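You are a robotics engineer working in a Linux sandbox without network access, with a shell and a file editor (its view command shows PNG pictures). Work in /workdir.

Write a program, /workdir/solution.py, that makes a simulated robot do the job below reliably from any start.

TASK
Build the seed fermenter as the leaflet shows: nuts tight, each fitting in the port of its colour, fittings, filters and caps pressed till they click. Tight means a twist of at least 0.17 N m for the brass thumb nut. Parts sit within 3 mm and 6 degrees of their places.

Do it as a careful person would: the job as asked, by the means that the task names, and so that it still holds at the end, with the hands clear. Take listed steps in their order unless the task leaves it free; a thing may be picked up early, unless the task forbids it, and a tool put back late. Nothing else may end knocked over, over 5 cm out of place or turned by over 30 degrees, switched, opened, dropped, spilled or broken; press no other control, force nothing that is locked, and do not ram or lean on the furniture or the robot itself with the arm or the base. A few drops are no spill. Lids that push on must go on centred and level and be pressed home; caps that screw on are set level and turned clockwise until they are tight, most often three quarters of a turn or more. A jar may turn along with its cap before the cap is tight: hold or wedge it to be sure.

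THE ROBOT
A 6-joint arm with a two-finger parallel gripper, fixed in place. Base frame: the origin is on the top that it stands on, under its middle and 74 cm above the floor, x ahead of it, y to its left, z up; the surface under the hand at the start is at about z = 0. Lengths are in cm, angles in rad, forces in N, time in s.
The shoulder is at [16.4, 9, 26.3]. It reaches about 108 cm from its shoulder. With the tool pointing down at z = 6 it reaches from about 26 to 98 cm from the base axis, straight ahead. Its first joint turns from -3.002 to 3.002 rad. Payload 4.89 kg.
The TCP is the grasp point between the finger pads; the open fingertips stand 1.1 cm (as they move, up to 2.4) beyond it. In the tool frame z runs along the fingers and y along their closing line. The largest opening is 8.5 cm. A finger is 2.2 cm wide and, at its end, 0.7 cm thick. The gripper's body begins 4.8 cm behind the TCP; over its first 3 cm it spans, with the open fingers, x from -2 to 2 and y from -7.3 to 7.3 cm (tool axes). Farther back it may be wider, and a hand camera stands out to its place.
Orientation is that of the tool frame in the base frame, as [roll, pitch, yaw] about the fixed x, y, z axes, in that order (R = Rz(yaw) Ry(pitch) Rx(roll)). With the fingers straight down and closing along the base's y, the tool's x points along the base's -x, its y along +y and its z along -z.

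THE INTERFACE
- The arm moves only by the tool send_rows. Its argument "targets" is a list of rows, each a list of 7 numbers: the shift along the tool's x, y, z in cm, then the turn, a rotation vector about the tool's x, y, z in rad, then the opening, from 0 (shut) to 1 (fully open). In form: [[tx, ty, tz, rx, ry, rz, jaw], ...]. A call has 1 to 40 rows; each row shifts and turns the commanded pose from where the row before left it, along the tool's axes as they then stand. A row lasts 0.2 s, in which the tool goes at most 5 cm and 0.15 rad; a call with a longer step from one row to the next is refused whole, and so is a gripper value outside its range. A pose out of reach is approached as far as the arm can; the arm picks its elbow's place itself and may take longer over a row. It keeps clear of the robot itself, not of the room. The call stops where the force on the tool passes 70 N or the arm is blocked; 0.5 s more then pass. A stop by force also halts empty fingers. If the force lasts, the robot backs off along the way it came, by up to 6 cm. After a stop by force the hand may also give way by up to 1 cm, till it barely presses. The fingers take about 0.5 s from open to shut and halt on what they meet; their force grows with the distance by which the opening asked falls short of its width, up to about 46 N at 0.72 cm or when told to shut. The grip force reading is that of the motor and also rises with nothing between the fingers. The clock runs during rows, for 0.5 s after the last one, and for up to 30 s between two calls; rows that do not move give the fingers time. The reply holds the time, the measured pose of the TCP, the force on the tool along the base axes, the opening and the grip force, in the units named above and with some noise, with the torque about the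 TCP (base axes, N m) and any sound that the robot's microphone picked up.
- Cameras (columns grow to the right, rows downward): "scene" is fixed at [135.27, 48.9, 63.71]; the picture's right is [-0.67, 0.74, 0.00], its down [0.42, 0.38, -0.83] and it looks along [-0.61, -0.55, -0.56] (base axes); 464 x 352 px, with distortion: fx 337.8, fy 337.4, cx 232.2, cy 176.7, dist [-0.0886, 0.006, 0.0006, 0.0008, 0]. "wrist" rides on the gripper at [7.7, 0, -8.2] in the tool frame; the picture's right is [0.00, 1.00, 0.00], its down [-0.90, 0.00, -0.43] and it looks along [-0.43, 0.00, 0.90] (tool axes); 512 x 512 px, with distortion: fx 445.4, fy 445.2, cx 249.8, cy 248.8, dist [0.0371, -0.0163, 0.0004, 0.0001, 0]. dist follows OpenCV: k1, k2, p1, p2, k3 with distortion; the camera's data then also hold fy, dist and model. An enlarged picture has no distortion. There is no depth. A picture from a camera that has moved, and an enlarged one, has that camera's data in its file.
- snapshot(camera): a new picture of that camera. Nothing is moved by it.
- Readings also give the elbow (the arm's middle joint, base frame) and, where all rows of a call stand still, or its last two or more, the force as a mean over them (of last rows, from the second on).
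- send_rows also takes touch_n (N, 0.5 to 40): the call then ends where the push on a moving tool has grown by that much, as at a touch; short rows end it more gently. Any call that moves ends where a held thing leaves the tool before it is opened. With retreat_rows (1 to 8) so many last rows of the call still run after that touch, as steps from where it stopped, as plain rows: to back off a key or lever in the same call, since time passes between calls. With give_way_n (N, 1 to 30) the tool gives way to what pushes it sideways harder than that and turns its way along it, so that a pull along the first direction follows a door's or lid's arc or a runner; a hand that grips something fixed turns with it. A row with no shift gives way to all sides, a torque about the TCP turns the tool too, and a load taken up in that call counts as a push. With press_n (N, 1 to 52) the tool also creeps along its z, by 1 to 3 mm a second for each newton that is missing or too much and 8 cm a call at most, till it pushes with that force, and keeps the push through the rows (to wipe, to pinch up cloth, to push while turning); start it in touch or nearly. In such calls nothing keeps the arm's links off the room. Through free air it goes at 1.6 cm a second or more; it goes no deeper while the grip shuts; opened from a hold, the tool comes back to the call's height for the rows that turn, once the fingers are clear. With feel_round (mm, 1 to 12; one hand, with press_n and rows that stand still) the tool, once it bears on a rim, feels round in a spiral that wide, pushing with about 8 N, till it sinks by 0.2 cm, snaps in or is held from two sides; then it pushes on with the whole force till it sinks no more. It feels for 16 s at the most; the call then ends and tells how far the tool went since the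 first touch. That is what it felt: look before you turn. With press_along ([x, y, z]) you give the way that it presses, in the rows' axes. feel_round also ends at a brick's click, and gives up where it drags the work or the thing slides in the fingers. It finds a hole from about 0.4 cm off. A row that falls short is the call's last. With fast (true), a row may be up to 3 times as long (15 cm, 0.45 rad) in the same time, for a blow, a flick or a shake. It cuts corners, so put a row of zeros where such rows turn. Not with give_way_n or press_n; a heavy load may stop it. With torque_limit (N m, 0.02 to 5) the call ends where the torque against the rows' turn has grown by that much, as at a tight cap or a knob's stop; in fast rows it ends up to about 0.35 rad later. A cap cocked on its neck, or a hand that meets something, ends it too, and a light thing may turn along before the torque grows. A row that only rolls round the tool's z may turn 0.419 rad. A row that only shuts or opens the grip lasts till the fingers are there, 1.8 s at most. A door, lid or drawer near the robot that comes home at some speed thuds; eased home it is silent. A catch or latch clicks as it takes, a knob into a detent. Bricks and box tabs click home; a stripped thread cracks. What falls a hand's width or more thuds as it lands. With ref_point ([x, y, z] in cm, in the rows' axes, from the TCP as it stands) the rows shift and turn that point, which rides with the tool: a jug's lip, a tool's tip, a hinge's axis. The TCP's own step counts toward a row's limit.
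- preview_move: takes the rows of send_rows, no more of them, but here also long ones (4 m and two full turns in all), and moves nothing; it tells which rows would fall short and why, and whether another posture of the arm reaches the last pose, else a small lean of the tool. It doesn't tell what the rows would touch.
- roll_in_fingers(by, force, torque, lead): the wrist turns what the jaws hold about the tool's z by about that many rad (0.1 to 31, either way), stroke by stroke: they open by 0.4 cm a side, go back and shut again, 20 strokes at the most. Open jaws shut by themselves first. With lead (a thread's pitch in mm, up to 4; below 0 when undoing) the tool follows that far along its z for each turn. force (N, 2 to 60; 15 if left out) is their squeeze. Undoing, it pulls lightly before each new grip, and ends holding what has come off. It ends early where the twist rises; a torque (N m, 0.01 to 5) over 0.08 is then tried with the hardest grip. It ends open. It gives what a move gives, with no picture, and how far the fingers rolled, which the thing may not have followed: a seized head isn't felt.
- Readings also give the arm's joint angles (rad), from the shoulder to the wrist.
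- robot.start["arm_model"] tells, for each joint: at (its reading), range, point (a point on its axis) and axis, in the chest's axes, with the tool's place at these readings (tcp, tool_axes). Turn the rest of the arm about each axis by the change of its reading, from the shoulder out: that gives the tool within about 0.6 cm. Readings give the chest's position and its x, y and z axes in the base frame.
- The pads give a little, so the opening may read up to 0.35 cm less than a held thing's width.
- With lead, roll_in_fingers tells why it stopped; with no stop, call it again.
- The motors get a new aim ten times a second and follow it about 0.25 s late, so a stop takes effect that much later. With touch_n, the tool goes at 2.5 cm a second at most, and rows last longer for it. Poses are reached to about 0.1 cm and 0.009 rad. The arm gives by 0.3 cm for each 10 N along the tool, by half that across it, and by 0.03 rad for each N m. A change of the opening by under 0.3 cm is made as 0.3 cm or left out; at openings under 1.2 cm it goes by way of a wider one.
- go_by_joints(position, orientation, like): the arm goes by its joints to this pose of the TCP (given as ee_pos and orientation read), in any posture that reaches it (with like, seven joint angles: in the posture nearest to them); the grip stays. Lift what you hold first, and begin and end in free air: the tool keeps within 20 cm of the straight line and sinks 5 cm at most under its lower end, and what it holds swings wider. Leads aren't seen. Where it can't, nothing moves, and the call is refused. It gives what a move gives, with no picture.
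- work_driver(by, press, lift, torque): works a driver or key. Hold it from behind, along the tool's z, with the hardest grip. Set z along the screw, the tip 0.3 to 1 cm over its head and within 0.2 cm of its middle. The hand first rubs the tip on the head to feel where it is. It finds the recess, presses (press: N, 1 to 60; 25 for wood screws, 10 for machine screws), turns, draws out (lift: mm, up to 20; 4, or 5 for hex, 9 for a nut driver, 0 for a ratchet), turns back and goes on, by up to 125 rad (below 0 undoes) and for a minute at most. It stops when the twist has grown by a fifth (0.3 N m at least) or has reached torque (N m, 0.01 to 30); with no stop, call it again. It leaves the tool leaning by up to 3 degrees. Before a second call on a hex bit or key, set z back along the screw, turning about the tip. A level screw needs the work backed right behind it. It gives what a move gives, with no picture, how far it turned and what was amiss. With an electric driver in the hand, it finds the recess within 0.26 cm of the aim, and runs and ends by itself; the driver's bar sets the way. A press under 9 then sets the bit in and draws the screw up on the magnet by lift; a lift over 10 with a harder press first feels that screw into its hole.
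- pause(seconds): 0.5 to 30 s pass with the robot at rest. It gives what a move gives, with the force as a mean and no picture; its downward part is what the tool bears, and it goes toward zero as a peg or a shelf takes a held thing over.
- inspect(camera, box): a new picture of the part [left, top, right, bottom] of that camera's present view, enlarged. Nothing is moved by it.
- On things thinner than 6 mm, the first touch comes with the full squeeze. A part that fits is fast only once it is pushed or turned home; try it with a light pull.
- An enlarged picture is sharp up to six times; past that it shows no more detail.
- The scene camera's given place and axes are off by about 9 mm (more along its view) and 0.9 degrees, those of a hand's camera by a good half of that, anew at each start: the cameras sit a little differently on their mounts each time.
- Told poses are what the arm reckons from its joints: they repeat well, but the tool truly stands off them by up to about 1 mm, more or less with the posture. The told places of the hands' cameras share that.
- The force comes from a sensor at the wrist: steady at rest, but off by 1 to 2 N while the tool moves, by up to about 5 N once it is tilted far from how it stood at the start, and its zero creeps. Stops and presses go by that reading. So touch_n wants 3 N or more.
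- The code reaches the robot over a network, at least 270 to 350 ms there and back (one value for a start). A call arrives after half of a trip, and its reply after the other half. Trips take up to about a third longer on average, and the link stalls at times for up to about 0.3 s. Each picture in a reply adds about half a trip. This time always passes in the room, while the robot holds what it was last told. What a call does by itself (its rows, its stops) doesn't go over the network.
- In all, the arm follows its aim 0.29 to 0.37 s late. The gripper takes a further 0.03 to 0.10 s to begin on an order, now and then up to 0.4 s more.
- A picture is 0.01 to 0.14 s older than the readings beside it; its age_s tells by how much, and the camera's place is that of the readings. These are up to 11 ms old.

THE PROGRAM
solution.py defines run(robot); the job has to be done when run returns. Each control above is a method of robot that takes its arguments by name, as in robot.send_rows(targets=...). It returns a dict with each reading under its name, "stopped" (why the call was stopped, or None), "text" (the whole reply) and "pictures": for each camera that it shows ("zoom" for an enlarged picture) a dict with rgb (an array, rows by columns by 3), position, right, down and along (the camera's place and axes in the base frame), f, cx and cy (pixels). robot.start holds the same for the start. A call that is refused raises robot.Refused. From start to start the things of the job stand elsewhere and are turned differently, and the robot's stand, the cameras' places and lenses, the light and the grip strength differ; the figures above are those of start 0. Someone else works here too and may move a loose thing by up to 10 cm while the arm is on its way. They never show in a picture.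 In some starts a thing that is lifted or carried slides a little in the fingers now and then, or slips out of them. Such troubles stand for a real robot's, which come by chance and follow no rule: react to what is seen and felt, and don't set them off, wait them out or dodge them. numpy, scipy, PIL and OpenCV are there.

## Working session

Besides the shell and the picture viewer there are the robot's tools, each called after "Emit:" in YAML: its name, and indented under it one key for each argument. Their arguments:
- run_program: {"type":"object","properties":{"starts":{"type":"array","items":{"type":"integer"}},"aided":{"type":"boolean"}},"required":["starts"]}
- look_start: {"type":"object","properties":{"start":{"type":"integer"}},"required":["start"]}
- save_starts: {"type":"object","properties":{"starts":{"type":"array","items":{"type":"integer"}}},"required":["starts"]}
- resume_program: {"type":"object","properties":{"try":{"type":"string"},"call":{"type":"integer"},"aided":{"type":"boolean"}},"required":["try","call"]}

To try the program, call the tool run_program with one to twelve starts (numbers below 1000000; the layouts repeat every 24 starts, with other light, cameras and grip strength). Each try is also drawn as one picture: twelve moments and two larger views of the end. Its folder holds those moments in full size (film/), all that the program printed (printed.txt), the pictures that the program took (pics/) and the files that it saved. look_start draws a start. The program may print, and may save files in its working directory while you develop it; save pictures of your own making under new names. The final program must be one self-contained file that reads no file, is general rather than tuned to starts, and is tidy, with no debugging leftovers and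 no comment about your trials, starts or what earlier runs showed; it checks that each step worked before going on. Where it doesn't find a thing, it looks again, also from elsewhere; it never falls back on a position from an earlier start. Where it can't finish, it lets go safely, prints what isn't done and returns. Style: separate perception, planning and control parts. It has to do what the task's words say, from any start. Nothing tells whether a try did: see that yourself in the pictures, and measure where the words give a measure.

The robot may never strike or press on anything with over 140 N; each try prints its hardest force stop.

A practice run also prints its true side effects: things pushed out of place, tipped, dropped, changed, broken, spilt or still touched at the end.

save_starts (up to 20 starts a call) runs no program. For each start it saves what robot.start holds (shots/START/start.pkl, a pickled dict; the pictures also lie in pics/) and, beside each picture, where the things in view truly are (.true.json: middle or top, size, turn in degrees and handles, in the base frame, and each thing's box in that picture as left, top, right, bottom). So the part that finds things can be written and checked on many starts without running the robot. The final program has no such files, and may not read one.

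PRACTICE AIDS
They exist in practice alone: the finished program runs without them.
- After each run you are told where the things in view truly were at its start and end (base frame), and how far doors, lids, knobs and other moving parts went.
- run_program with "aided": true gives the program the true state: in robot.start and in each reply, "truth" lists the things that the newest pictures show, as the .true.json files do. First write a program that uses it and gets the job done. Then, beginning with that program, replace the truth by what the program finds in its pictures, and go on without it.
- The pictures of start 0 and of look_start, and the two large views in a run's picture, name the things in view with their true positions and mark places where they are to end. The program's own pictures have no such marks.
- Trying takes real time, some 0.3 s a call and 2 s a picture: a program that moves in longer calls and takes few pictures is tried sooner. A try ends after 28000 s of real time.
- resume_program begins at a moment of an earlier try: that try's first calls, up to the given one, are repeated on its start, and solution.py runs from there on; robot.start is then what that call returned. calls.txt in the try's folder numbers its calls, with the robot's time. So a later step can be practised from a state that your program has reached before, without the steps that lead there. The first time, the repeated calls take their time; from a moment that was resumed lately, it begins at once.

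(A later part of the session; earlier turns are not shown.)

Emit:
run_program:
  starts: [48,49,50,51,52,53,54,55,56,57,58,59]

```text
start 48: the program ran to its end; ended at 1418 s after 822 calls; force stops 0; side effects: none; picture: runs/032_start48/film.png
truly, at the start (base frame, cm): fermenter vessel middle [72.0, -1.3, 7.5], turned 172.0 degrees; steel turbine middle [92.5, 2.4, 1.2], turned 173.0 degrees; white spacer sleeve middle [85.9, 1.9, 1.0], turned -148.0 degrees; teal impeller middle [97.8, 8.9, 1.2], turned 157.0 degrees; red seal ring middle [110.8, -2.2, 0.6], turned -161.0 degrees; beige head plate middle [93.1, -10.7, 1.7], turned -179.0 degrees; purple spindle cap middle [97.9, 0.1, 0.7], turned -149.0 degrees; brass thumb nut middle [63.8, 12.2, 0.9], turned -179.0 degrees; brass thumb nut middle [50.7, -6.5, 0.9], turned -173.0 degrees; brass thumb nut middle [41.4, -2.5, 0.9], turned -144.0 degrees; red acidity probe middle [39.3, -18.7, 7.1], turned 169.0 degrees; blue oxygen probe middle [56.6, -22.0, 7.1], turned 169.0 degrees; yellow temperature sensor middle [43.6, -19.5, 7.0], turned 169.0 degrees; green air sparger middle [34.9, -17.9, 7.5], turned 169.0 degrees; orange sample pipe middle [52.2, -21.2, 7.0], turned 169.0 degrees; black blanking bung middle [60.9, -22.8, 9.8], turned 169.0 degrees
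truly, at the end (base frame, cm): fermenter vessel middle [71.9, -1.3, 7.5], turned 172.0 degrees; steel turbine middle [71.9, -1.3, 5.2], turned 168.0 degrees; beige head plate middle [71.8, -2.3, 14.5], turned 172.0 degrees; brass thumb nut middle [71.0, -7.9, 14.8], turned 135.0 degrees; brass thumb nut middle [78.2, 0.6, 14.8], turned -161.0 degrees; brass thumb nut middle [66.3, 2.3, 14.8], turned 173.0 degrees; red acidity probe middle [73.2, -4.5, 11.9], turned -134.0 degrees; blue oxygen probe middle [69.7, -4.0, 11.9], turned -178.0 degrees; yellow temperature sensor middle [75.4, -1.8, 11.8], turned -158.0 degrees; green air sparger middle [68.4, -0.8, 12.3], turned -144.0 degrees; orange sample pipe middle [74.1, 1.5, 11.8], turned -164.0 degrees; black blanking bung middle [70.6, 2.0, 14.6], turned -168.0 degrees; green inlet filter middle [68.4, -0.8, 19.6], turned -161.0 degrees; orange sample cap middle [74.1, 1.5, 17.9], turned -121.0 degrees; finned condenser middle [71.9, -1.3, 18.2], turned -173.0 degrees; white exhaust filter middle [71.9, -1.3, 22.4], turned -151.0 degrees
The fermenter is built.

start 49: the program ran to its end; ended at 1641 s after 876 calls; force stops 0; side effects: none; picture: runs/032_start49/film.png
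truly, at the start (base frame, cm): fermenter vessel middle [71.1, -7.6, 7.5], turned -177.0 degrees; steel turbine middle [86.0, 15.1, 1.2], turned 167.0 degrees; white spacer sleeve middle [80.6, 12.7, 1.0], turned -179.0 degrees; teal impeller middle [97.1, 6.4, 1.2], turned -172.0 degrees; red seal ring middle [109.9, -0.2, 0.6], turned 178.0 degrees; beige head plate middle [91.4, -8.1, 1.7], turned -155.0 degrees; purple spindle cap middle [103.3, 8.6, 0.7], turned -175.0 degrees; brass thumb nut middle [52.8, -2.3, 0.9], turned 152.0 degrees; brass thumb nut middle [53.4, -8.5, 0.9], turned 161.0 degrees; brass thumb nut middle [46.8, 5.5, 0.9], turned -179.0 degrees; red acidity probe middle [34.7, -19.5, 7.1], turned 180.0 degrees; blue oxygen probe middle [52.3, -19.5, 7.1], turned 180.0 degrees; yellow temperature sensor middle [39.1, -19.5, 7.0], turned 180.0 degrees; green air sparger middle [30.3, -19.5, 7.5], turned 180.0 degrees; orange sample pipe middle [47.9, -19.5, 7.0], turned 180.0 degrees; black blanking bung middle [56.7, -19.5, 9.8], turned 180.0 degrees
truly, at the end (base frame, cm): fermenter vessel middle [71.1, -7.7, 7.5], turned -178.0 degrees; steel turbine middle [71.1, -7.7, 5.2], turned 125.0 degrees; beige head plate middle [71.1, -8.8, 14.5], turned -178.0 degrees; brass thumb nut middle [76.9, -4.7, 14.8], turned 155.0 degrees; brass thumb nut middle [71.3, -14.3, 14.8], turned 109.0 degrees; brass thumb nut middle [65.0, -5.2, 14.8], turned 5.0 degrees; red acidity probe middle [72.9, -10.7, 11.9], turned -128.0 degrees; blue oxygen probe middle [69.4, -10.9, 11.9], turned -173.0 degrees; yellow temperature sensor middle [74.5, -7.6, 11.8], turned -162.0 degrees; green air sparger middle [67.5, -7.9, 12.3], turned -130.0 degrees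; orange sample pipe middle [72.7, -4.7, 11.8], turned -123.0 degrees; black blanking bung middle [69.2, -4.8, 14.5], turned -163.0 degrees; green inlet filter middle [67.5, -7.9, 19.6], turned -171.0 degrees; orange sample cap middle [72.6, -4.7, 17.9], turned -134.0 degrees; finned condenser middle [71.0, -7.8, 18.2], turned -148.0 degrees; white exhaust filter middle [71.0, -7.8, 22.4], turned -151.0 degrees
The fermenter is built.

start 50: the program ran to its end; ended at 1981 s after 1006 calls; force stops 0; side effects: none; picture: runs/032_start50/film.png
truly, at the start (base frame, cm): fermenter vessel middle [71.3, -0.2, 7.5], turned 165.0 degrees; steel turbine middle [73.1, 14.0, 1.2], turned 143.0 degrees; white spacer sleeve middle [92.0, 2.3, 1.0], turned 171.0 degrees; teal impeller middle [97.0, 4.5, 1.2], turned -164.0 degrees; red seal ring middle [109.4, -2.3, 0.6], turned 147.0 degrees; beige head plate middle [91.7, -9.1, 1.7], turned 168.0 degrees; purple spindle cap middle [101.1, 15.6, 0.7], turned 155.0 degrees; brass thumb nut middle [56.9, 2.9, 0.9], turned -155.0 degrees; brass thumb nut middle [52.1, -0.4, 0.9], turned 172.0 degrees; brass thumb nut middle [57.9, -4.2, 0.9], turned -150.0 degrees; red acidity probe middle [39.5, -23.8, 7.1], turned -160.0 degrees; blue oxygen probe middle [56.0, -17.7, 7.1], turned -160.0 degrees; yellow temperature sensor middle [43.6, -22.3, 7.0], turned -160.0 degrees; green air sparger middle [35.3, -25.3, 7.5], turned -160.0 degrees; orange sample pipe middle [51.8, -19.2, 7.0], turned -160.0 degrees; black blanking bung middle [60.1, -16.2, 9.8], turned -160.0 degrees
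truly, at the end (base frame, cm): fermenter vessel middle [71.2, -0.2, 7.5], turned 164.0 degrees; steel turbine middle [71.2, -0.2, 5.2], turned 99.0 degrees; white spacer sleeve middle [71.2, -0.2, 7.4], turned 168.0 degrees; beige head plate middle [70.9, -1.1, 14.5], turned 164.0 degrees; brass thumb nut middle [77.8, 0.8, 14.9], turned -148.0 degrees; brass thumb nut middle [66.3, 4.2, 14.8], turned 153.0 degrees; brass thumb nut middle [69.4, -6.5, 14.8], turned 170.0 degrees; red acidity probe middle [72.1, -3.6, 11.9], turned -121.0 degrees; blue oxygen probe middle [68.7, -2.6, 11.9], turned -157.0 degrees; yellow temperature sensor middle [74.6, -1.2, 11.8], turned -135.0 degrees; green air sparger middle [67.9, 0.8, 12.3], turned -111.0 degrees; orange sample pipe middle [73.8, 2.2, 11.8], turned -135.0 degrees; black blanking bung middle [70.4, 3.2, 14.5], turned -141.0 degrees; green inlet filter middle [67.9, 0.8, 19.6], turned -173.0 degrees; orange sample cap middle [73.8, 2.2, 17.9], turned -179.0 degrees; finned condenser middle [71.2, -0.2, 18.2], turned -131.0 degrees
The fermenter is built.

start 51: the program ran to its end; ended at 1634 s after 934 calls; force stops 0; side effects: none; picture: runs/032_start51/film.png
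truly, at the start (base frame, cm): fermenter vessel middle [73.3, -3.6, 7.5], turned 169.0 degrees; steel turbine middle [73.3, 14.3, 1.2], turned -166.0 degrees; white spacer sleeve middle [92.5, 13.8, 1.0], turned -168.0 degrees; teal impeller middle [86.7, 15.7, 1.2], turned -169.0 degrees; red seal ring middle [111.0, 2.5, 0.6], turned 171.0 degrees; beige head plate middle [94.5, -3.5, 1.7], turned 173.0 degrees; purple spindle cap middle [98.0, 13.5, 0.7], turned -170.0 degrees; brass thumb nut middle [61.0, 0.3, 0.9], turned -175.0 degrees; brass thumb nut middle [51.2, 5.4, 0.9], turned 166.0 degrees; brass thumb nut middle [45.5, 2.0, 0.9], turned 157.0 degrees; red acidity probe middle [31.0, -10.8, 7.1], turned -168.0 degrees; blue oxygen probe middle [48.2, -7.2, 7.1], turned -168.0 degrees; yellow temperature sensor middle [35.3, -9.9, 7.0], turned -168.0 degrees; green air sparger middle [26.7, -11.7, 7.5], turned -168.0 degrees; orange sample pipe middle [43.9, -8.1, 7.0], turned -168.0 degrees; black blanking bung middle [52.5, -6.3, 9.8], turned -168.0 degrees
truly, at the end (base frame, cm): fermenter vessel middle [73.3, -3.6, 7.5], turned 167.0 degrees; steel turbine middle [73.3, -3.6, 5.2], turned 168.0 degrees; beige head plate middle [73.1, -4.6, 14.5], turned 166.0 degrees; brass thumb nut middle [71.8, -10.1, 14.8], turned 111.0 degrees; brass thumb nut middle [79.8, -2.3, 14.8], turned 162.0 degrees; brass thumb nut middle [68.2, 0.5, 14.8], turned 3.0 degrees; red acidity probe middle [74.3, -7.0, 11.9], turned -137.0 degrees; blue oxygen probe middle [70.9, -6.2, 11.9], turned 178.0 degrees; yellow temperature sensor middle [76.7, -4.5, 11.8], turned -137.0 degrees; green air sparger middle [69.9, -2.8, 12.3], turned -132.0 degrees; orange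 sample pipe middle [75.8, -1.2, 11.8], turned -142.0 degrees; black blanking bung middle [72.3, -0.3, 14.5], turned -157.0 degrees; green inlet filter middle [69.9, -2.8, 19.6], turned -167.0 degrees; orange sample cap middle [75.7, -1.1, 17.9], turned -159.0 degrees; finned condenser middle [73.3, -3.7, 18.2], turned -142.0 degrees; white exhaust filter middle [73.3, -3.7, 22.4], turned 176.0 degrees
The fermenter is built.

start 52: the program ran to its end; ended at 1595 s after 870 calls; force stops 1, the hardest at 70 N; side effects: none; picture: runs/032_start52/film.png
truly, at the start (base frame, cm): fermenter vessel middle [70.9, -2.2, 7.5], turned -179.0 degrees; steel turbine middle [84.2, 10.2, 1.2], turned -168.0 degrees; white spacer sleeve middle [90.3, 15.4, 1.0], turned -159.0 degrees; teal impeller middle [100.3, 12.9, 1.2], turned -176.0 degrees; red seal ring middle [110.2, -5.3, 0.6], turned -159.0 degrees; beige head plate middle [90.9, -7.5, 1.7], turned -171.0 degrees; purple spindle cap middle [108.7, 5.5, 0.7], turned -164.0 degrees; brass thumb nut middle [59.0, 1.3, 0.9], turned -168.0 degrees; brass thumb nut middle [62.4, 13.0, 0.9], turned 174.0 degrees; brass thumb nut middle [50.1, 2.9, 0.9], turned 167.0 degrees; red acidity probe middle [34.5, -11.0, 7.1], turned -172.0 degrees; blue oxygen probe middle [51.9, -8.5, 7.1], turned -172.0 degrees; yellow temperature sensor middle [38.8, -10.4, 7.0], turned -172.0 degrees; green air sparger middle [30.1, -11.7, 7.5], turned -172.0 degrees; orange sample pipe middle [47.6, -9.1, 7.0], turned -172.0 degrees; black blanking bung middle [56.3, -7.8, 9.8], turned -172.0 degrees
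truly, at the end (base frame, cm): fermenter vessel middle [70.8, -2.3, 7.5], turned -179.0 degrees; steel turbine middle [70.8, -2.3, 5.2], turned 176.0 degrees; beige head plate middle [70.8, -3.4, 14.5], turned -179.0 degrees; brass thumb nut middle [70.9, -8.9, 14.8], turned 175.0 degrees; brass thumb nut middle [76.8, 0.6, 14.8], turned 165.0 degrees; brass thumb nut middle [64.8, 0.4, 14.8], turned 7.0 degrees; red acidity probe middle [72.6, -5.4, 11.9], turned -126.0 degrees; blue oxygen probe middle [69.1, -5.4, 11.9], turned -171.0 degrees; yellow temperature sensor middle [74.3, -2.3, 11.8], turned -146.0 degrees; green air sparger middle [67.3, -2.4, 12.3], turned -126.0 degrees; orange sample pipe middle [72.5, 0.7, 11.8], turned -160.0 degrees; black blanking bung middle [69.0, 0.7, 14.5], turned -159.0 degrees; green inlet filter middle [67.3, -2.4, 19.6], turned 179.0 degrees; orange sample cap middle [72.5, 0.7, 17.9], turned -143.0 degrees; finned condenser middle [70.8, -2.4, 18.2], turned -152.0 degrees; white exhaust filter middle [70.8, -2.4, 22.4], turned -140.0 degrees
The fermenter is built.

start 53: the program ran to its end; ended at 1547 s after 869 calls; force stops 0; side effects: none; picture: runs/032_start53/film.png
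truly, at the start (base frame, cm): fermenter vessel middle [70.2, -5.3, 7.5], turned 172.0 degrees; steel turbine middle [78.8, 14.9, 1.2], turned 152.0 degrees; white spacer sleeve middle [82.4, 6.9, 1.0], turned 153.0 degrees; teal impeller middle [93.6, 5.1, 1.2], turned 160.0 degrees; red seal ring middle [106.6, -5.6, 0.6], turned 160.0 degrees; beige head plate middle [89.4, -7.6, 1.7], turned 179.0 degrees; purple spindle cap middle [103.7, 8.2, 0.7], turned 177.0 degrees; brass thumb nut middle [64.1, 13.9, 0.9], turned -174.0 degrees; brass thumb nut middle [63.5, 6.8, 0.9], turned 178.0 degrees; brass thumb nut middle [56.9, 15.5, 0.9], turned -149.0 degrees; red acidity probe middle [33.3, -12.0, 7.1], turned -173.0 degrees; blue oxygen probe middle [50.8, -10.0, 7.1], turned -173.0 degrees; yellow temperature sensor middle [37.7, -11.5, 7.0], turned -173.0 degrees; green air sparger middle [29.0, -12.6, 7.5], turned -173.0 degrees; orange sample pipe middle [46.4, -10.5, 7.0], turned -173.0 degrees; black blanking bung middle [55.2, -9.5, 9.8], turned -173.0 degrees
truly, at the end (base frame, cm): fermenter vessel middle [70.1, -5.3, 7.5], turned 172.0 degrees; steel turbine middle [70.1, -5.3, 5.2], turned 113.0 degrees; beige head plate middle [70.0, -6.3, 14.5], turned 172.0 degrees; brass thumb nut middle [69.2, -11.8, 14.8], turned 139.0 degrees; brass thumb nut middle [76.4, -3.3, 14.8], turned 155.0 degrees; brass thumb nut middle [64.6, -1.7, 14.8], turned 137.0 degrees; red acidity probe middle [71.5, -8.5, 11.9], turned -136.0 degrees; blue oxygen probe middle [68.0, -8.1, 11.9], turned -167.0 degrees; yellow temperature sensor middle [73.6, -5.7, 11.8], turned -146.0 degrees; green air sparger middle [66.7, -4.8, 12.3], turned -130.0 degrees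; orange sample pipe middle [72.3, -2.5, 11.8], turned -156.0 degrees; black blanking bung middle [68.8, -2.1, 14.5], turned -161.0 degrees; green inlet filter middle [66.7, -4.8, 19.6], turned -169.0 degrees; orange sample cap middle [72.3, -2.5, 17.9], turned -143.0 degrees; finned condenser middle [70.1, -5.3, 18.2], turned -150.0 degrees; white exhaust filter middle [70.1, -5.3, 22.4], turned -147.0 degrees
The fermenter is built.

start 54: the program ran to its end; ended at 1016 s after 400 calls; force stops 0; side effects: ws spacer on the floor; picture: runs/032_start54/film.png
truly, at the start (base frame, cm): fermenter vessel middle [70.7, -4.9, 7.5], turned -170.0 degrees; steel turbine middle [75.0, 13.0, 1.2], turned -142.0 degrees; white spacer sleeve middle [81.9, 16.3, 1.0], turned 172.0 degrees; teal impeller middle [97.2, 10.0, 1.2], turned -158.0 degrees; red seal ring middle [110.1, 0.7, 0.6], turned -146.0 degrees; beige head plate middle [90.3, -2.6, 1.7], turned 169.0 degrees; purple spindle cap middle [93.4, 15.4, 0.7], turned -178.0 degrees; brass thumb nut middle [68.3, 8.5, 0.9], turned 155.0 degrees; brass thumb nut middle [55.1, 0.3, 0.9], turned 160.0 degrees; brass thumb nut middle [56.7, 4.8, 0.9], turned -171.0 degrees; red acidity probe middle [34.3, -13.3, 7.1], turned -170.0 degrees; blue oxygen probe middle [51.7, -10.3, 7.1], turned -170.0 degrees; yellow temperature sensor middle [38.7, -12.5, 7.0], turned -170.0 degrees; green air sparger middle [30.0, -14.1, 7.5], turned -170.0 degrees; orange sample pipe middle [47.3, -11.0, 7.0], turned -170.0 degrees; black blanking bung middle [56.0, -9.5, 9.8], turned -170.0 degrees
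truly, at the end (base frame, cm): fermenter vessel middle [70.7, -4.9, 7.5], turned -170.0 degrees; steel turbine middle [70.7, -4.9, 5.2], turned -178.0 degrees; teal impeller middle [97.2, 10.0, 1.2], turned -158.0 degrees; red seal ring middle [110.1, 0.7, 0.6], turned -146.0 degrees; beige head plate middle [90.3, -2.6, 1.7], turned 169.0 degrees; purple spindle cap middle [93.4, 15.4, 0.7], turned -178.0 degrees; brass thumb nut middle [68.3, 8.5, 0.9], turned 155.0 degrees; brass thumb nut middle [55.1, 0.3, 0.9], turned 160.0 degrees; brass thumb nut middle [56.7, 4.8, 0.9], turned -171.0 degrees; red acidity probe middle [34.3, -13.3, 7.1], turned -170.0 degrees; blue oxygen probe middle [51.7, -10.3, 7.1], turned -170.0 degrees; yellow temperature sensor middle [38.7, -12.5, 7.0], turned -170.0 degrees; green air sparger middle [30.0, -14.1, 7.5], turned -170.0 degrees; orange sample pipe middle [47.3, -11.0, 7.0], turned -170.0 degrees; black blanking bung middle [56.0, -9.5, 9.8], turned -170.0 degrees; green inlet filter middle [56.5, 12.1, 1.5], turned 172.0 degrees
Stopped, as the sleeve is not found. Not done: sleeve, impeller, spindle cap, seal ring, head plate, thumb nut, blanking bung, acidity probe, oxygen probe, temperature sensor, air sparger, sample pipe, condenser, sample cap, inlet filter, exhaust filter.

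start 55: the program ran to its end; ended at 1557 s after 858 calls; force stops 0; side effects: none; picture: runs/032_start55/film.png
truly, at the start (base frame, cm): fermenter vessel middle [69.3, -0.7, 7.5], turned 176.0 degrees; steel turbine middle [82.2, 10.3, 1.2], turned -180.0 degrees; white spacer sleeve middle [80.2, 15.0, 1.0], turned -148.0 degrees; teal impeller middle [97.0, 14.8, 1.2], turned -173.0 degrees; red seal ring middle [108.9, -0.8, 0.6], turned 160.0 degrees; beige head plate middle [92.5, -2.7, 1.7], turned 180.0 degrees; purple spindle cap middle [103.5, 16.6, 0.7], turned 166.0 degrees; brass thumb nut middle [55.8, -5.0, 0.9], turned 162.0 degrees; brass thumb nut middle [64.9, 11.9, 0.9], turned 178.0 degrees; brass thumb nut middle [57.4, 2.1, 0.9], turned 154.0 degrees; red acidity probe middle [36.6, -17.5, 7.1], turned 170.0 degrees; blue oxygen probe middle [53.9, -20.6, 7.1], turned 170.0 degrees; yellow temperature sensor middle [40.9, -18.3, 7.0], turned 170.0 degrees; green air sparger middle [32.2, -16.7, 7.5], turned 170.0 degrees; orange sample pipe middle [49.6, -19.8, 7.0], turned 170.0 degrees; black blanking bung middle [58.2, -21.4, 9.8], turned 170.0 degrees
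truly, at the end (base frame, cm): fermenter vessel middle [69.3, -0.8, 7.5], turned 175.0 degrees; beige head plate middle [69.1, -1.9, 14.5], turned 175.0 degrees; brass thumb nut middle [68.7, -7.4, 14.8], turned 95.0 degrees; brass thumb nut middle [75.5, 1.4, 14.8], turned 169.0 degrees; brass thumb nut middle [63.6, 2.5, 14.8], turned -24.0 degrees; red acidity probe middle [70.7, -4.1, 11.9], turned -130.0 degrees; blue oxygen probe middle [67.2, -3.8, 11.9], turned 175.0 degrees; yellow temperature sensor middle [72.7, -1.2, 11.8], turned -165.0 degrees; green air sparger middle [65.7, -0.6, 12.3], turned -145.0 degrees; orange sample pipe middle [71.2, 1.9, 11.8], turned -161.0 degrees; black blanking bung middle [67.8, 2.3, 14.5], turned -165.0 degrees; green inlet filter middle [65.7, -0.6, 19.6], turned -167.0 degrees; orange sample cap middle [71.2, 1.9, 17.9], turned -165.0 degrees; finned condenser middle [69.2, -0.9, 18.2], turned -165.0 degrees; white exhaust filter middle [69.2, -0.9, 22.4], turned -155.0 degrees; probe holder middle [45.2, -19.0, 4.6], turned 170.0 degrees
The fermenter is built.

start 56: the program ran to its end; ended at 1549 s after 884 calls; force stops 0; side effects: none; picture: runs/032_start56/film.png
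truly, at the start (base frame, cm): fermenter vessel middle [70.9, 0.7, 7.5], turned -178.0 degrees; steel turbine middle [80.9, 15.4, 1.2], turned -166.0 degrees; white spacer sleeve middle [87.0, 15.8, 1.0], turned -178.0 degrees; teal impeller middle [97.5, 14.8, 1.2], turned 162.0 degrees; red seal ring middle [108.4, -8.8, 0.6], turned -153.0 degrees; beige head plate middle [90.2, -5.1, 1.7], turned -160.0 degrees; purple spindle cap middle [109.5, 11.3, 0.7], turned 162.0 degrees; brass thumb nut middle [58.3, 3.9, 0.9], turned 152.0 degrees; brass thumb nut middle [55.7, 15.3, 0.9], turned -151.0 degrees; brass thumb nut middle [45.4, -1.8, 0.9], turned 175.0 degrees; red acidity probe middle [42.7, -16.8, 7.1], turned 168.0 degrees; blue oxygen probe middle [59.9, -20.5, 7.1], turned 168.0 degrees; yellow temperature sensor middle [47.0, -17.7, 7.0], turned 168.0 degrees; green air sparger middle [38.4, -15.9, 7.5], turned 168.0 degrees; orange sample pipe middle [55.6, -19.6, 7.0], turned 168.0 degrees; black blanking bung middle [64.2, -21.4, 9.8], turned 168.0 degrees
truly, at the end (base frame, cm): fermenter vessel middle [70.9, 0.6, 7.5], turned -179.0 degrees; beige head plate middle [70.9, -0.4, 14.5], turned -179.0 degrees; brass thumb nut middle [76.9, 3.5, 14.8], turned 153.0 degrees; brass thumb nut middle [64.9, 3.3, 14.8], turned -2.0 degrees; brass thumb nut middle [71.0, -6.0, 14.8], turned 145.0 degrees; red acidity probe middle [72.7, -2.5, 11.9], turned -127.0 degrees; blue oxygen probe middle [69.2, -2.5, 11.9], turned -176.0 degrees; yellow temperature sensor middle [74.4, 0.6, 11.8], turned -161.0 degrees; green air sparger middle [67.4, 0.5, 12.3], turned -157.0 degrees; orange sample pipe middle [72.6, 3.6, 11.8], turned -111.0 degrees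; black blanking bung middle [69.1, 3.6, 14.5], turned -167.0 degrees; green inlet filter middle [67.3, 0.5, 19.6], turned -170.0 degrees; orange sample cap middle [72.6, 3.6, 17.9], turned -168.0 degrees; finned condenser middle [70.9, 0.6, 18.2], turned -166.0 degrees; white exhaust filter middle [70.8, 0.6, 22.4], turned -166.0 degrees; probe holder middle [51.3, -18.7, 4.6], turned 168.0 degrees
The fermenter is built.

start 57: the program ran to its end; ended at 1572 s after 818 calls; force stops 0; side effects: none; picture: runs/032_start57/film.png
truly, at the start (base frame, cm): fermenter vessel middle [70.6, -0.1, 7.5], turned -173.0 degrees; steel turbine middle [77.3, 16.2, 1.2], turned 176.0 degrees; white spacer sleeve middle [84.1, 14.6, 1.0], turned -161.0 degrees; teal impeller middle [99.9, 12.2, 1.2], turned -155.0 degrees; red seal ring middle [109.9, -0.2, 0.6], turned -166.0 degrees; beige head plate middle [90.9, -5.3, 1.7], turned -167.0 degrees; purple spindle cap middle [106.3, 9.2, 0.7], turned -178.0 degrees; brass thumb nut middle [68.4, 14.4, 0.9], turned 150.0 degrees; brass thumb nut middle [51.2, 1.4, 0.9], turned -179.0 degrees; brass thumb nut middle [55.9, 1.3, 0.9], turned 153.0 degrees; red acidity probe middle [33.2, -8.7, 7.1], turned 161.0 degrees; blue oxygen probe middle [49.9, -14.3, 7.1], turned 161.0 degrees; yellow temperature sensor middle [37.4, -10.1, 7.0], turned 161.0 degrees; green air sparger middle [29.1, -7.3, 7.5], turned 161.0 degrees; orange sample pipe middle [45.7, -12.9, 7.0], turned 161.0 degrees; black blanking bung middle [54.1, -15.8, 9.8], turned 161.0 degrees
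truly, at the end (base frame, cm): fermenter vessel middle [70.5, 0.0, 7.5], turned -174.0 degrees; steel turbine middle [70.5, 0.0, 5.2], turned -176.0 degrees; beige head plate middle [70.6, -1.1, 14.5], turned -174.0 degrees; brass thumb nut middle [76.2, 3.4, 14.8], turned 141.0 degrees; brass thumb nut middle [64.3, 2.1, 14.8], turned -8.0 degrees; brass thumb nut middle [71.3, -6.6, 14.8], turned 114.0 degrees; red acidity probe middle [72.6, -2.9, 11.9], turned 148.0 degrees; blue oxygen probe middle [69.1, -3.3, 11.9], turned 173.0 degrees; yellow temperature sensor middle [74.0, 0.3, 11.8], turned -168.0 degrees; green air sparger middle [67.0, -0.4, 12.3], turned -157.0 degrees; orange sample pipe middle [71.9, 3.1, 11.8], turned -173.0 degrees; black blanking bung middle [68.4, 2.8, 14.5], turned -177.0 degrees; green inlet filter middle [67.0, -0.4, 19.6], turned 178.0 degrees; orange sample cap middle [71.9, 3.1, 17.9], turned 146.0 degrees; finned condenser middle [70.5, -0.1, 18.2], turned -173.0 degrees; white exhaust filter middle [70.5, -0.1, 22.4], turned -175.0 degrees
The fermenter is built.

start 58: the program ran to its end; ended at 1614 s after 872 calls; force stops 1, the hardest at 79 N; side effects: none; picture: runs/032_start58/film.png
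truly, at the start (base frame, cm): fermenter vessel middle [70.9, -6.6, 7.5], turned 177.0 degrees; steel turbine middle [84.8, 11.8, 1.2], turned 151.0 degrees; white spacer sleeve middle [95.5, 3.2, 1.0], turned -167.0 degrees; teal impeller middle [97.7, 12.6, 1.2], turned 162.0 degrees; red seal ring middle [109.4, 1.2, 0.6], turned -179.0 degrees; beige head plate middle [91.8, -9.6, 1.7], turned -179.0 degrees; purple spindle cap middle [105.5, 9.3, 0.7], turned 160.0 degrees; brass thumb nut middle [68.4, 5.8, 0.9], turned -155.0 degrees; brass thumb nut middle [51.3, 3.3, 0.9], turned 148.0 degrees; brass thumb nut middle [58.5, -3.6, 0.9], turned -177.0 degrees; red acidity probe middle [34.1, -13.4, 7.1], turned 166.0 degrees; blue oxygen probe middle [51.2, -17.6, 7.1], turned 166.0 degrees; yellow temperature sensor middle [38.4, -14.4, 7.0], turned 166.0 degrees; green air sparger middle [29.9, -12.4, 7.5], turned 166.0 degrees; orange sample pipe middle [47.0, -16.5, 7.0], turned 166.0 degrees; black blanking bung middle [55.5, -18.6, 9.8], turned 166.0 degrees
truly, at the end (base frame, cm): fermenter vessel middle [70.7, -6.6, 7.5], turned 176.0 degrees; steel turbine middle [70.7, -6.6, 5.2], turned 115.0 degrees; white spacer sleeve middle [70.7, -6.6, 7.4], turned -171.0 degrees; red seal ring middle [70.7, -6.6, 12.2], turned 170.0 degrees; beige head plate middle [70.6, -7.6, 14.5], turned 176.0 degrees; brass thumb nut middle [76.9, -4.2, 14.8], turned 178.0 degrees; brass thumb nut middle [64.9, -3.5, 14.8], turned 106.0 degrees; brass thumb nut middle [70.3, -13.2, 14.8], turned 150.0 degrees; red acidity probe middle [72.2, -9.7, 11.9], turned -127.0 degrees; blue oxygen probe middle [68.7, -9.5, 11.9], turned 173.0 degrees; yellow temperature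 sensor middle [74.1, -6.8, 11.8], turned -162.0 degrees; green air sparger middle [67.1, -6.4, 12.3], turned -152.0 degrees; orange sample pipe middle [72.6, -3.7, 11.8], turned -172.0 degrees; black blanking bung middle [69.1, -3.5, 14.5], turned -178.0 degrees; green inlet filter middle [67.1, -6.4, 19.6], turned 178.0 degrees; orange sample cap middle [72.6, -3.7, 17.9], turned 175.0 degrees
The fermenter is built.

start 59: the program ran to its end; ended at 1584 s after 861 calls; force stops 0; side effects: none; picture: runs/032_start59/film.png
truly, at the start (base frame, cm): fermenter vessel middle [71.3, -3.8, 7.5], turned -160.0 degrees; steel turbine middle [85.6, 13.5, 1.2], turned -153.0 degrees; white spacer sleeve middle [93.6, 5.8, 1.0], turned -141.0 degrees; teal impeller middle [100.3, 10.2, 1.2], turned -156.0 degrees; red seal ring middle [111.1, 1.3, 0.6], turned 166.0 degrees; beige head plate middle [94.6, -8.8, 1.7], turned 176.0 degrees; purple spindle cap middle [108.9, 12.4, 0.7], turned 159.0 degrees; brass thumb nut middle [71.0, 10.8, 0.9], turned -170.0 degrees; brass thumb nut middle [62.4, 10.8, 0.9], turned -179.0 degrees; brass thumb nut middle [55.4, 16.2, 0.9], turned 144.0 degrees; red acidity probe middle [34.5, -13.6, 7.1], turned -168.0 degrees; blue oxygen probe middle [51.8, -10.1, 7.1], turned -168.0 degrees; yellow temperature sensor middle [38.8, -12.7, 7.0], turned -168.0 degrees; green air sparger middle [30.2, -14.5, 7.5], turned -168.0 degrees; orange sample pipe middle [47.5, -11.0, 7.0], turned -168.0 degrees; black blanking bung middle [56.1, -9.2, 9.8], turned -168.0 degrees
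truly, at the end (base frame, cm): fermenter vessel middle [71.3, -3.9, 7.5], turned -161.0 degrees; steel turbine middle [71.3, -3.9, 5.2], turned -163.0 degrees; beige head plate middle [71.6, -4.9, 14.5], turned -161.0 degrees; brass thumb nut middle [73.4, -10.1, 14.8], turned 112.0 degrees; brass thumb nut middle [76.1, 0.7, 14.8], turned -169.0 degrees; brass thumb nut middle [64.7, -3.1, 14.8], turned -55.0 degrees; red acidity probe middle [73.9, -6.3, 11.9], turned -110.0 degrees; blue oxygen probe middle [70.6, -7.4, 11.9], turned -165.0 degrees; yellow temperature sensor middle [74.6, -2.8, 11.8], turned -142.0 degrees; green air sparger middle [68.0, -5.1, 12.3], turned -124.0 degrees; orange sample pipe middle [72.0, -0.5, 11.8], turned -149.0 degrees; black blanking bung middle [68.6, -1.6, 14.5], turned -155.0 degrees; green inlet filter middle [67.9, -5.1, 19.6], turned 159.0 degrees; orange sample cap middle [72.0, -0.5, 17.9], turned 140.0 degrees; finned condenser middle [71.3, -3.9, 18.2], turned -145.0 degrees; white exhaust filter middle [71.2, -4.0, 22.4], turned -177.0 degrees
The fermenter is built.
```

```bash
cd /workdir; ls; cat lg.sh; wc -l src/*.py; W=150 ./lg.sh 32 'TROUBLE|EXAMINE|UPTURN|DRAG' | head -80
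```

```text
a_.py
an1.py
b_.py
bak
base.py
build.sh
cal1.py
cal2.py
cal3.py
cal4.py
cal5.py
cal6.py
cfg.json
cl.py
dev.py
dev2.py
e1.py
e2.py
ed.py
idstat.py
keep
lg.sh
lgd.sh
mont.py
mount0.pkl
o1.txt
o2.txt
pics
qs.py
runs
shots
solution.py
src
start0
t1.py
t10.py
t11.py
t12.py
t13.py
t2.py
t3.py
t4.py
t5.py
t6.py
t7.py
t8.py
t9.py
v
x1.py
x2.py
x3.py
x4.py
x5.py
x6.py
x7.py
#!/bin/bash
# lg.sh run[_start] [grep pattern] : compact log
cd /workdir; r=${1%%_*}; s=${1#*_}; [ "$s" = "$1" ] && s='*'
for d in runs/$(printf %03d $r)_start$s; do echo "## $d"
sed -E "s/\[?'[^']*so far[^']*'\]?//" $d/log.txt | grep -E "${2:-.}"  | sed -E 's/ +/ /g; s/\[ /[/g; s/ \]/]/g' | cut -c1-${W:-230}; done
   145 src/devtail.py
    89 src/kin.py
    92 src/p0_head.py
   326 src/p1_parts.py
   454 src/p2_vision.py
   371 src/p3_plan.py
   117 src/p4_control.py
   359 src/p5_job.py
   388 src/p6_build.py
   203 src/vis.py
  2544 total
## runs/032_start48
## runs/032_start49
## runs/032_start50
[135|221] !! TROUBLE the spindle cap is not where it was
[145|249] EXAMINE spindle cap [84.4 4.5 0.6] lean 89 low -0.13 q 0.82 []
[145|249] UPTURN spindle cap (45, -27, '[89. 5. 1.] lean 17 low 0.11')
[155|269] !! TROUBLE the spindle cap is not where it was
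[165|310] EXAMINE spindle cap [88. 1.9 0.6] lean 90 low -0.11 q 0.82 []
[165|312] UPTURN spindle cap (-20, 53, '[94. 10. 1.1] lean 17 low 0.19')
[190|382] EXAMINE spindle cap [94.1 9.4 0.6] lean 0 low -0.10 q 0.89 []
[301|595] !! TROUBLE the thumb nut is not where it was
[311|629] EXAMINE thumb nut [61. -0.4 0.7] lean 174 low -0.28 q 0.67 []
[311|629] UPTURN thumb nut None
[311|630] DRAG thumb nut (array([60.541, 0.606, 3.902]), array([0.372, -0.644, -0.669]), array([-3.759, -1.368, 0.])) 1s
[328|689] EXAMINE thumb nut [57.5 -1.7 0.6] lean 176 low -0.32 q 0.71 []
[328|690] UPTURN thumb nut (60, -23, '[89. -5.2 1.2] lean 100 low -0.08')
[353|747] EXAMINE thumb nut [89.1 -6. 1.1] lean 88 low -0.09 q 0.68 []
[353|748] UPTURN thumb nut (-25, 55, '[84. 10. 0.8] lean 9 low -0.10')
[378|815] EXAMINE thumb nut [83.7 10.2 0.8] lean 0 low -0.10 q 0.80 []
## runs/032_start51
[204|378] !! TROUBLE the thumb nut is not where it was
[214|426] EXAMINE thumb nut [61. 0.5 0.8] lean 0 low -0.10 q 0.80 []
## runs/032_start52
[156|280] !! TROUBLE the seal ring is not where it was
[166|349] EXAMINE seal ring [109.5 -5.5 0.5] lean 0 low -0.10 q 0.85 []
[711|2738] !! TROUBLE the sample pipe is not where it was
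[721|2778] EXAMINE sample pipe [47.7 -9.1 11.1] lean 0 low 0.75 q 0.75 []
## runs/032_start53
## runs/032_start54
[76|124] !! TROUBLE the turbine is not where it was
[91|146] !! TROUBLE the sleeve is not where it was
[101|170] EXAMINE sleeve [72.4 8.7 0.6] lean 93 low -0.21 q 0.80 []
[101|170] UPTURN sleeve (-20, 56, '[84. 10. 1.] lean 17 low -0.17')
[111|186] !! TROUBLE the sleeve is not where it was
[123|214] EXAMINE sleeve None q 0.34 []
[137|254] EXAMINE sleeve None q 0.33 []
[151|315] EXAMINE sleeve None q 0.36 []
[155|340] EXAMINE sleeve None q 0.38 []
[164|380] EXAMINE sleeve None q 0.36 []
[168|396] EXAMINE sleeve None q 0.25 []
[196|475] EXAMINE sleeve [38.3 -12.7 8.8] lean 30 low 7.54 q 0.85 []
[196|476] UPTURN sleeve None
[196|482] DRAG sleeve None 6s
[196|482] !! TROUBLE the sleeve cannot be reached
[208|518] EXAMINE sleeve None q 0.20 []
[212|534] EXAMINE sleeve None q 0.32 []
[221|565] EXAMINE sleeve None q 0.25 []
[225|578] EXAMINE sleeve [70.4 -10.4 4.4] lean 90 low 3.62 q 0.45 []
[225|579] UPTURN sleeve None
[225|583] DRAG sleeve None 4s
[225|583] !! TROUBLE the sleeve cannot be reached
[237|612] EXAMINE sleeve [72.9 -18.8 1.5] lean 91 low 0.71 q 0.42 []
[237|612] UPTURN sleeve None
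[237|613] DRAG sleeve (array([72.972, -18.892, 4.554]), array([0., 0., -1.]), array([3.759, 1.368, 0.])) 1s
[255|660] EXAMINE sleeve None q 0.37 []
[274|702] EXAMINE sleeve None q 0.43 []
[296|753] EXAMINE sleeve None q 0.24 []
[311|790] EXAMINE sleeve [38.6 -13.2 8.8] lean 3 low 7.74 q 0.52 []
[311|796] UPTURN sleeve None
[311|800] DRAG sleeve None 4s
[311|800] !! TROUBLE the sleeve cannot be reached
[323|832] EXAMINE sleeve None q 0.21 []
[327|847] EXAMINE sleeve None q 0.36 []
[336|875] EXAMINE sleeve None q 0.25 []
[364|942] EXAMINE sleeve None q 0.00 []
[373|962] EXAMINE sleeve None q 0.52 []
[377|973] EXAMINE sleeve None q 0.70 []
[386|1001] EXAMINE sleeve None q 0.43 []
[393|1018] EXAMINE sleeve None q 0.39 []
[397|1025] !! TROUBLE the sleeve is not found
## runs/032_start55
[157|284] !! TROUBLE the seal ring is not where it was
[167|354] EXAMINE seal ring [108.9 -0.4 0.5] lean 0 low -0.12 q 0.80 []
## runs/032_start56
[138|215] !! TROUBLE the spindle cap is not where it was
[148|238] EXAMINE spindle cap [102.6 11.7 0.6] lean 0 low -0.13 q 0.89 []
## runs/032_start57
[157|281] !! TROUBLE the seal ring is not where it was
[167|350] EXAMINE seal ring [106.8 6.3 0.4] lean 0 low -0.16 q 0.75 []
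## runs/032_start58
```

```bash
cd /workdir; W=200 ./lg.sh 32 PROBE | head -60
```

```text
## runs/032_start48
[466|1732] PROBE [-0.12 -0.07 -0.11 -0.02 -0.06 -0.1 -0.19 -0.09 -0.13 -0.16 -0.21 -0.17 -0.24]
[490|1831] PROBE [0.1 0. 0.06 0.31]
[505|1872] PROBE [0.38]
## runs/032_start49
[470|2051] PROBE [0.06 0.08 0.01 0.11 0.16 0.19 0.15 0.17 0.16 0.17 0.16 0.16 0.14 0.19]
[509|2218] PROBE [0.07 -0.02 0.07 0.07 0.09 0.03 0.07 0.15 0.26]
[542|2374] PROBE [0.14 0.14 -0.04 -0.05 0.09 0.18 0.27]
## runs/032_start50
[617|2368] PROBE [0.05 0.11 0.02 0.05 0.05 0.04 0.1 0.08 -0.02 -0.07 0.03 -0.11 -0.07 -0.06]
[641|2468] PROBE [0. -0.04 0.01 0.55]
[686|2683] PROBE [0.09 0.06 -0.01 -0.09 -0.18 -0.15 -0.13 -0.15 -0.18 -0.2 -0.36]
## runs/032_start51
[516|2062] PROBE [-0. 0.1 0.03 -0.02 0.07 0.12 0.04 -0.01 0.08 0.09 0.15 0.13 0.11 0.14]
[546|2183] PROBE [0.05 0.07 0.07 0.05 0.21 0.36]
[600|2441] PROBE [0.16 0.08 -0.1 0.04 -0.04 -0.14 -0.16 -0.16 -0.03 -0.06 0.01 0.12 0.1 0.1]
## runs/032_start52
[493|2121] PROBE [0.1 0.08 -0.01 0.18 0.14 0.13 0.17 0.09 0.14 0.2 0.16 0.16 0.16 0.22]
[520|2230] PROBE [-0.01 0.06 0.02 0.15 0.24]
[538|2291] PROBE [0.15 0.24]
## runs/032_start53
[471|1753] PROBE [-0.02 0.03 0.01 -0.09 -0.09 0. -0.15 -0.24]
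[516|1968] PROBE [0.08 0.05 -0.04 -0.02 -0.1 -0.1 -0.22 -0.17 0.04 0.14 0.31]
[531|2020] PROBE [0.24]
## runs/032_start54
## runs/032_start55
[497|2026] PROBE [-0.01 -0.04 0.1 0.13 0.08 0.12 0.14 0.09 0.12 0.09 0.05 0.03 0.03 -0.01]
[521|2129] PROBE [0.04 0.01 0.23 0.32]
[575|2389] PROBE [0.06 -0.02 -0.12 0.01 -0.12 -0.1 -0.21 -0.03 -0.02 -0.02 0.21 0.22 0.23 0.23]
## runs/032_start56
[497|2026] PROBE [-0.03 -0.01 0.02 0.07 -0.02 0.08 0.1 0.12 0.05 0.11 0.06 0.05 0.13 0.08]
[518|2111] PROBE [-0. 0.08 0.3]
[563|2324] PROBE [0.14 0.08 0.08 0.02 0.01 0.04 -0.04 -0.12 -0.12 -0.17 -0.29]
## runs/032_start57
[483|2268] PROBE [0.01 -0.03 0.03 0.01 0. -0.03 -0.04 -0.04 -0.03 0. 0.05 0.08 0.04 0.06]
[516|2447] PROBE [-0.01 -0. 0.01 -0.01 0.01 0.04 0.28]
[534|2520] PROBE [0.14 0.26]
## runs/032_start58
[457|1786] PROBE [0.08 0.15 0.08 0.19 0.16 0.18 0.16 0.26]
[511|2072] PROBE [0.05 0.11 0.06 0.05 0. -0.01 0. -0.06 -0. -0.05 0.09 0.18 0.1 0.15]
[529|2138] PROBE [0.03 0.42]
## runs/032_start59
[484|1969] PROBE [0.05 0.16 0.12 0.19 0.16 0.16 0.18 0.16 0.12 0.16 0.17 0.17 0.16 0.18]
[520|2143] PROBE [0.03 0.02 0.05 0. -0.01 0.11 0.21 0.35]
[553|2288] PROBE [0.09 0.13 0.17 0.08 -0.1 -0. 0.27]
```

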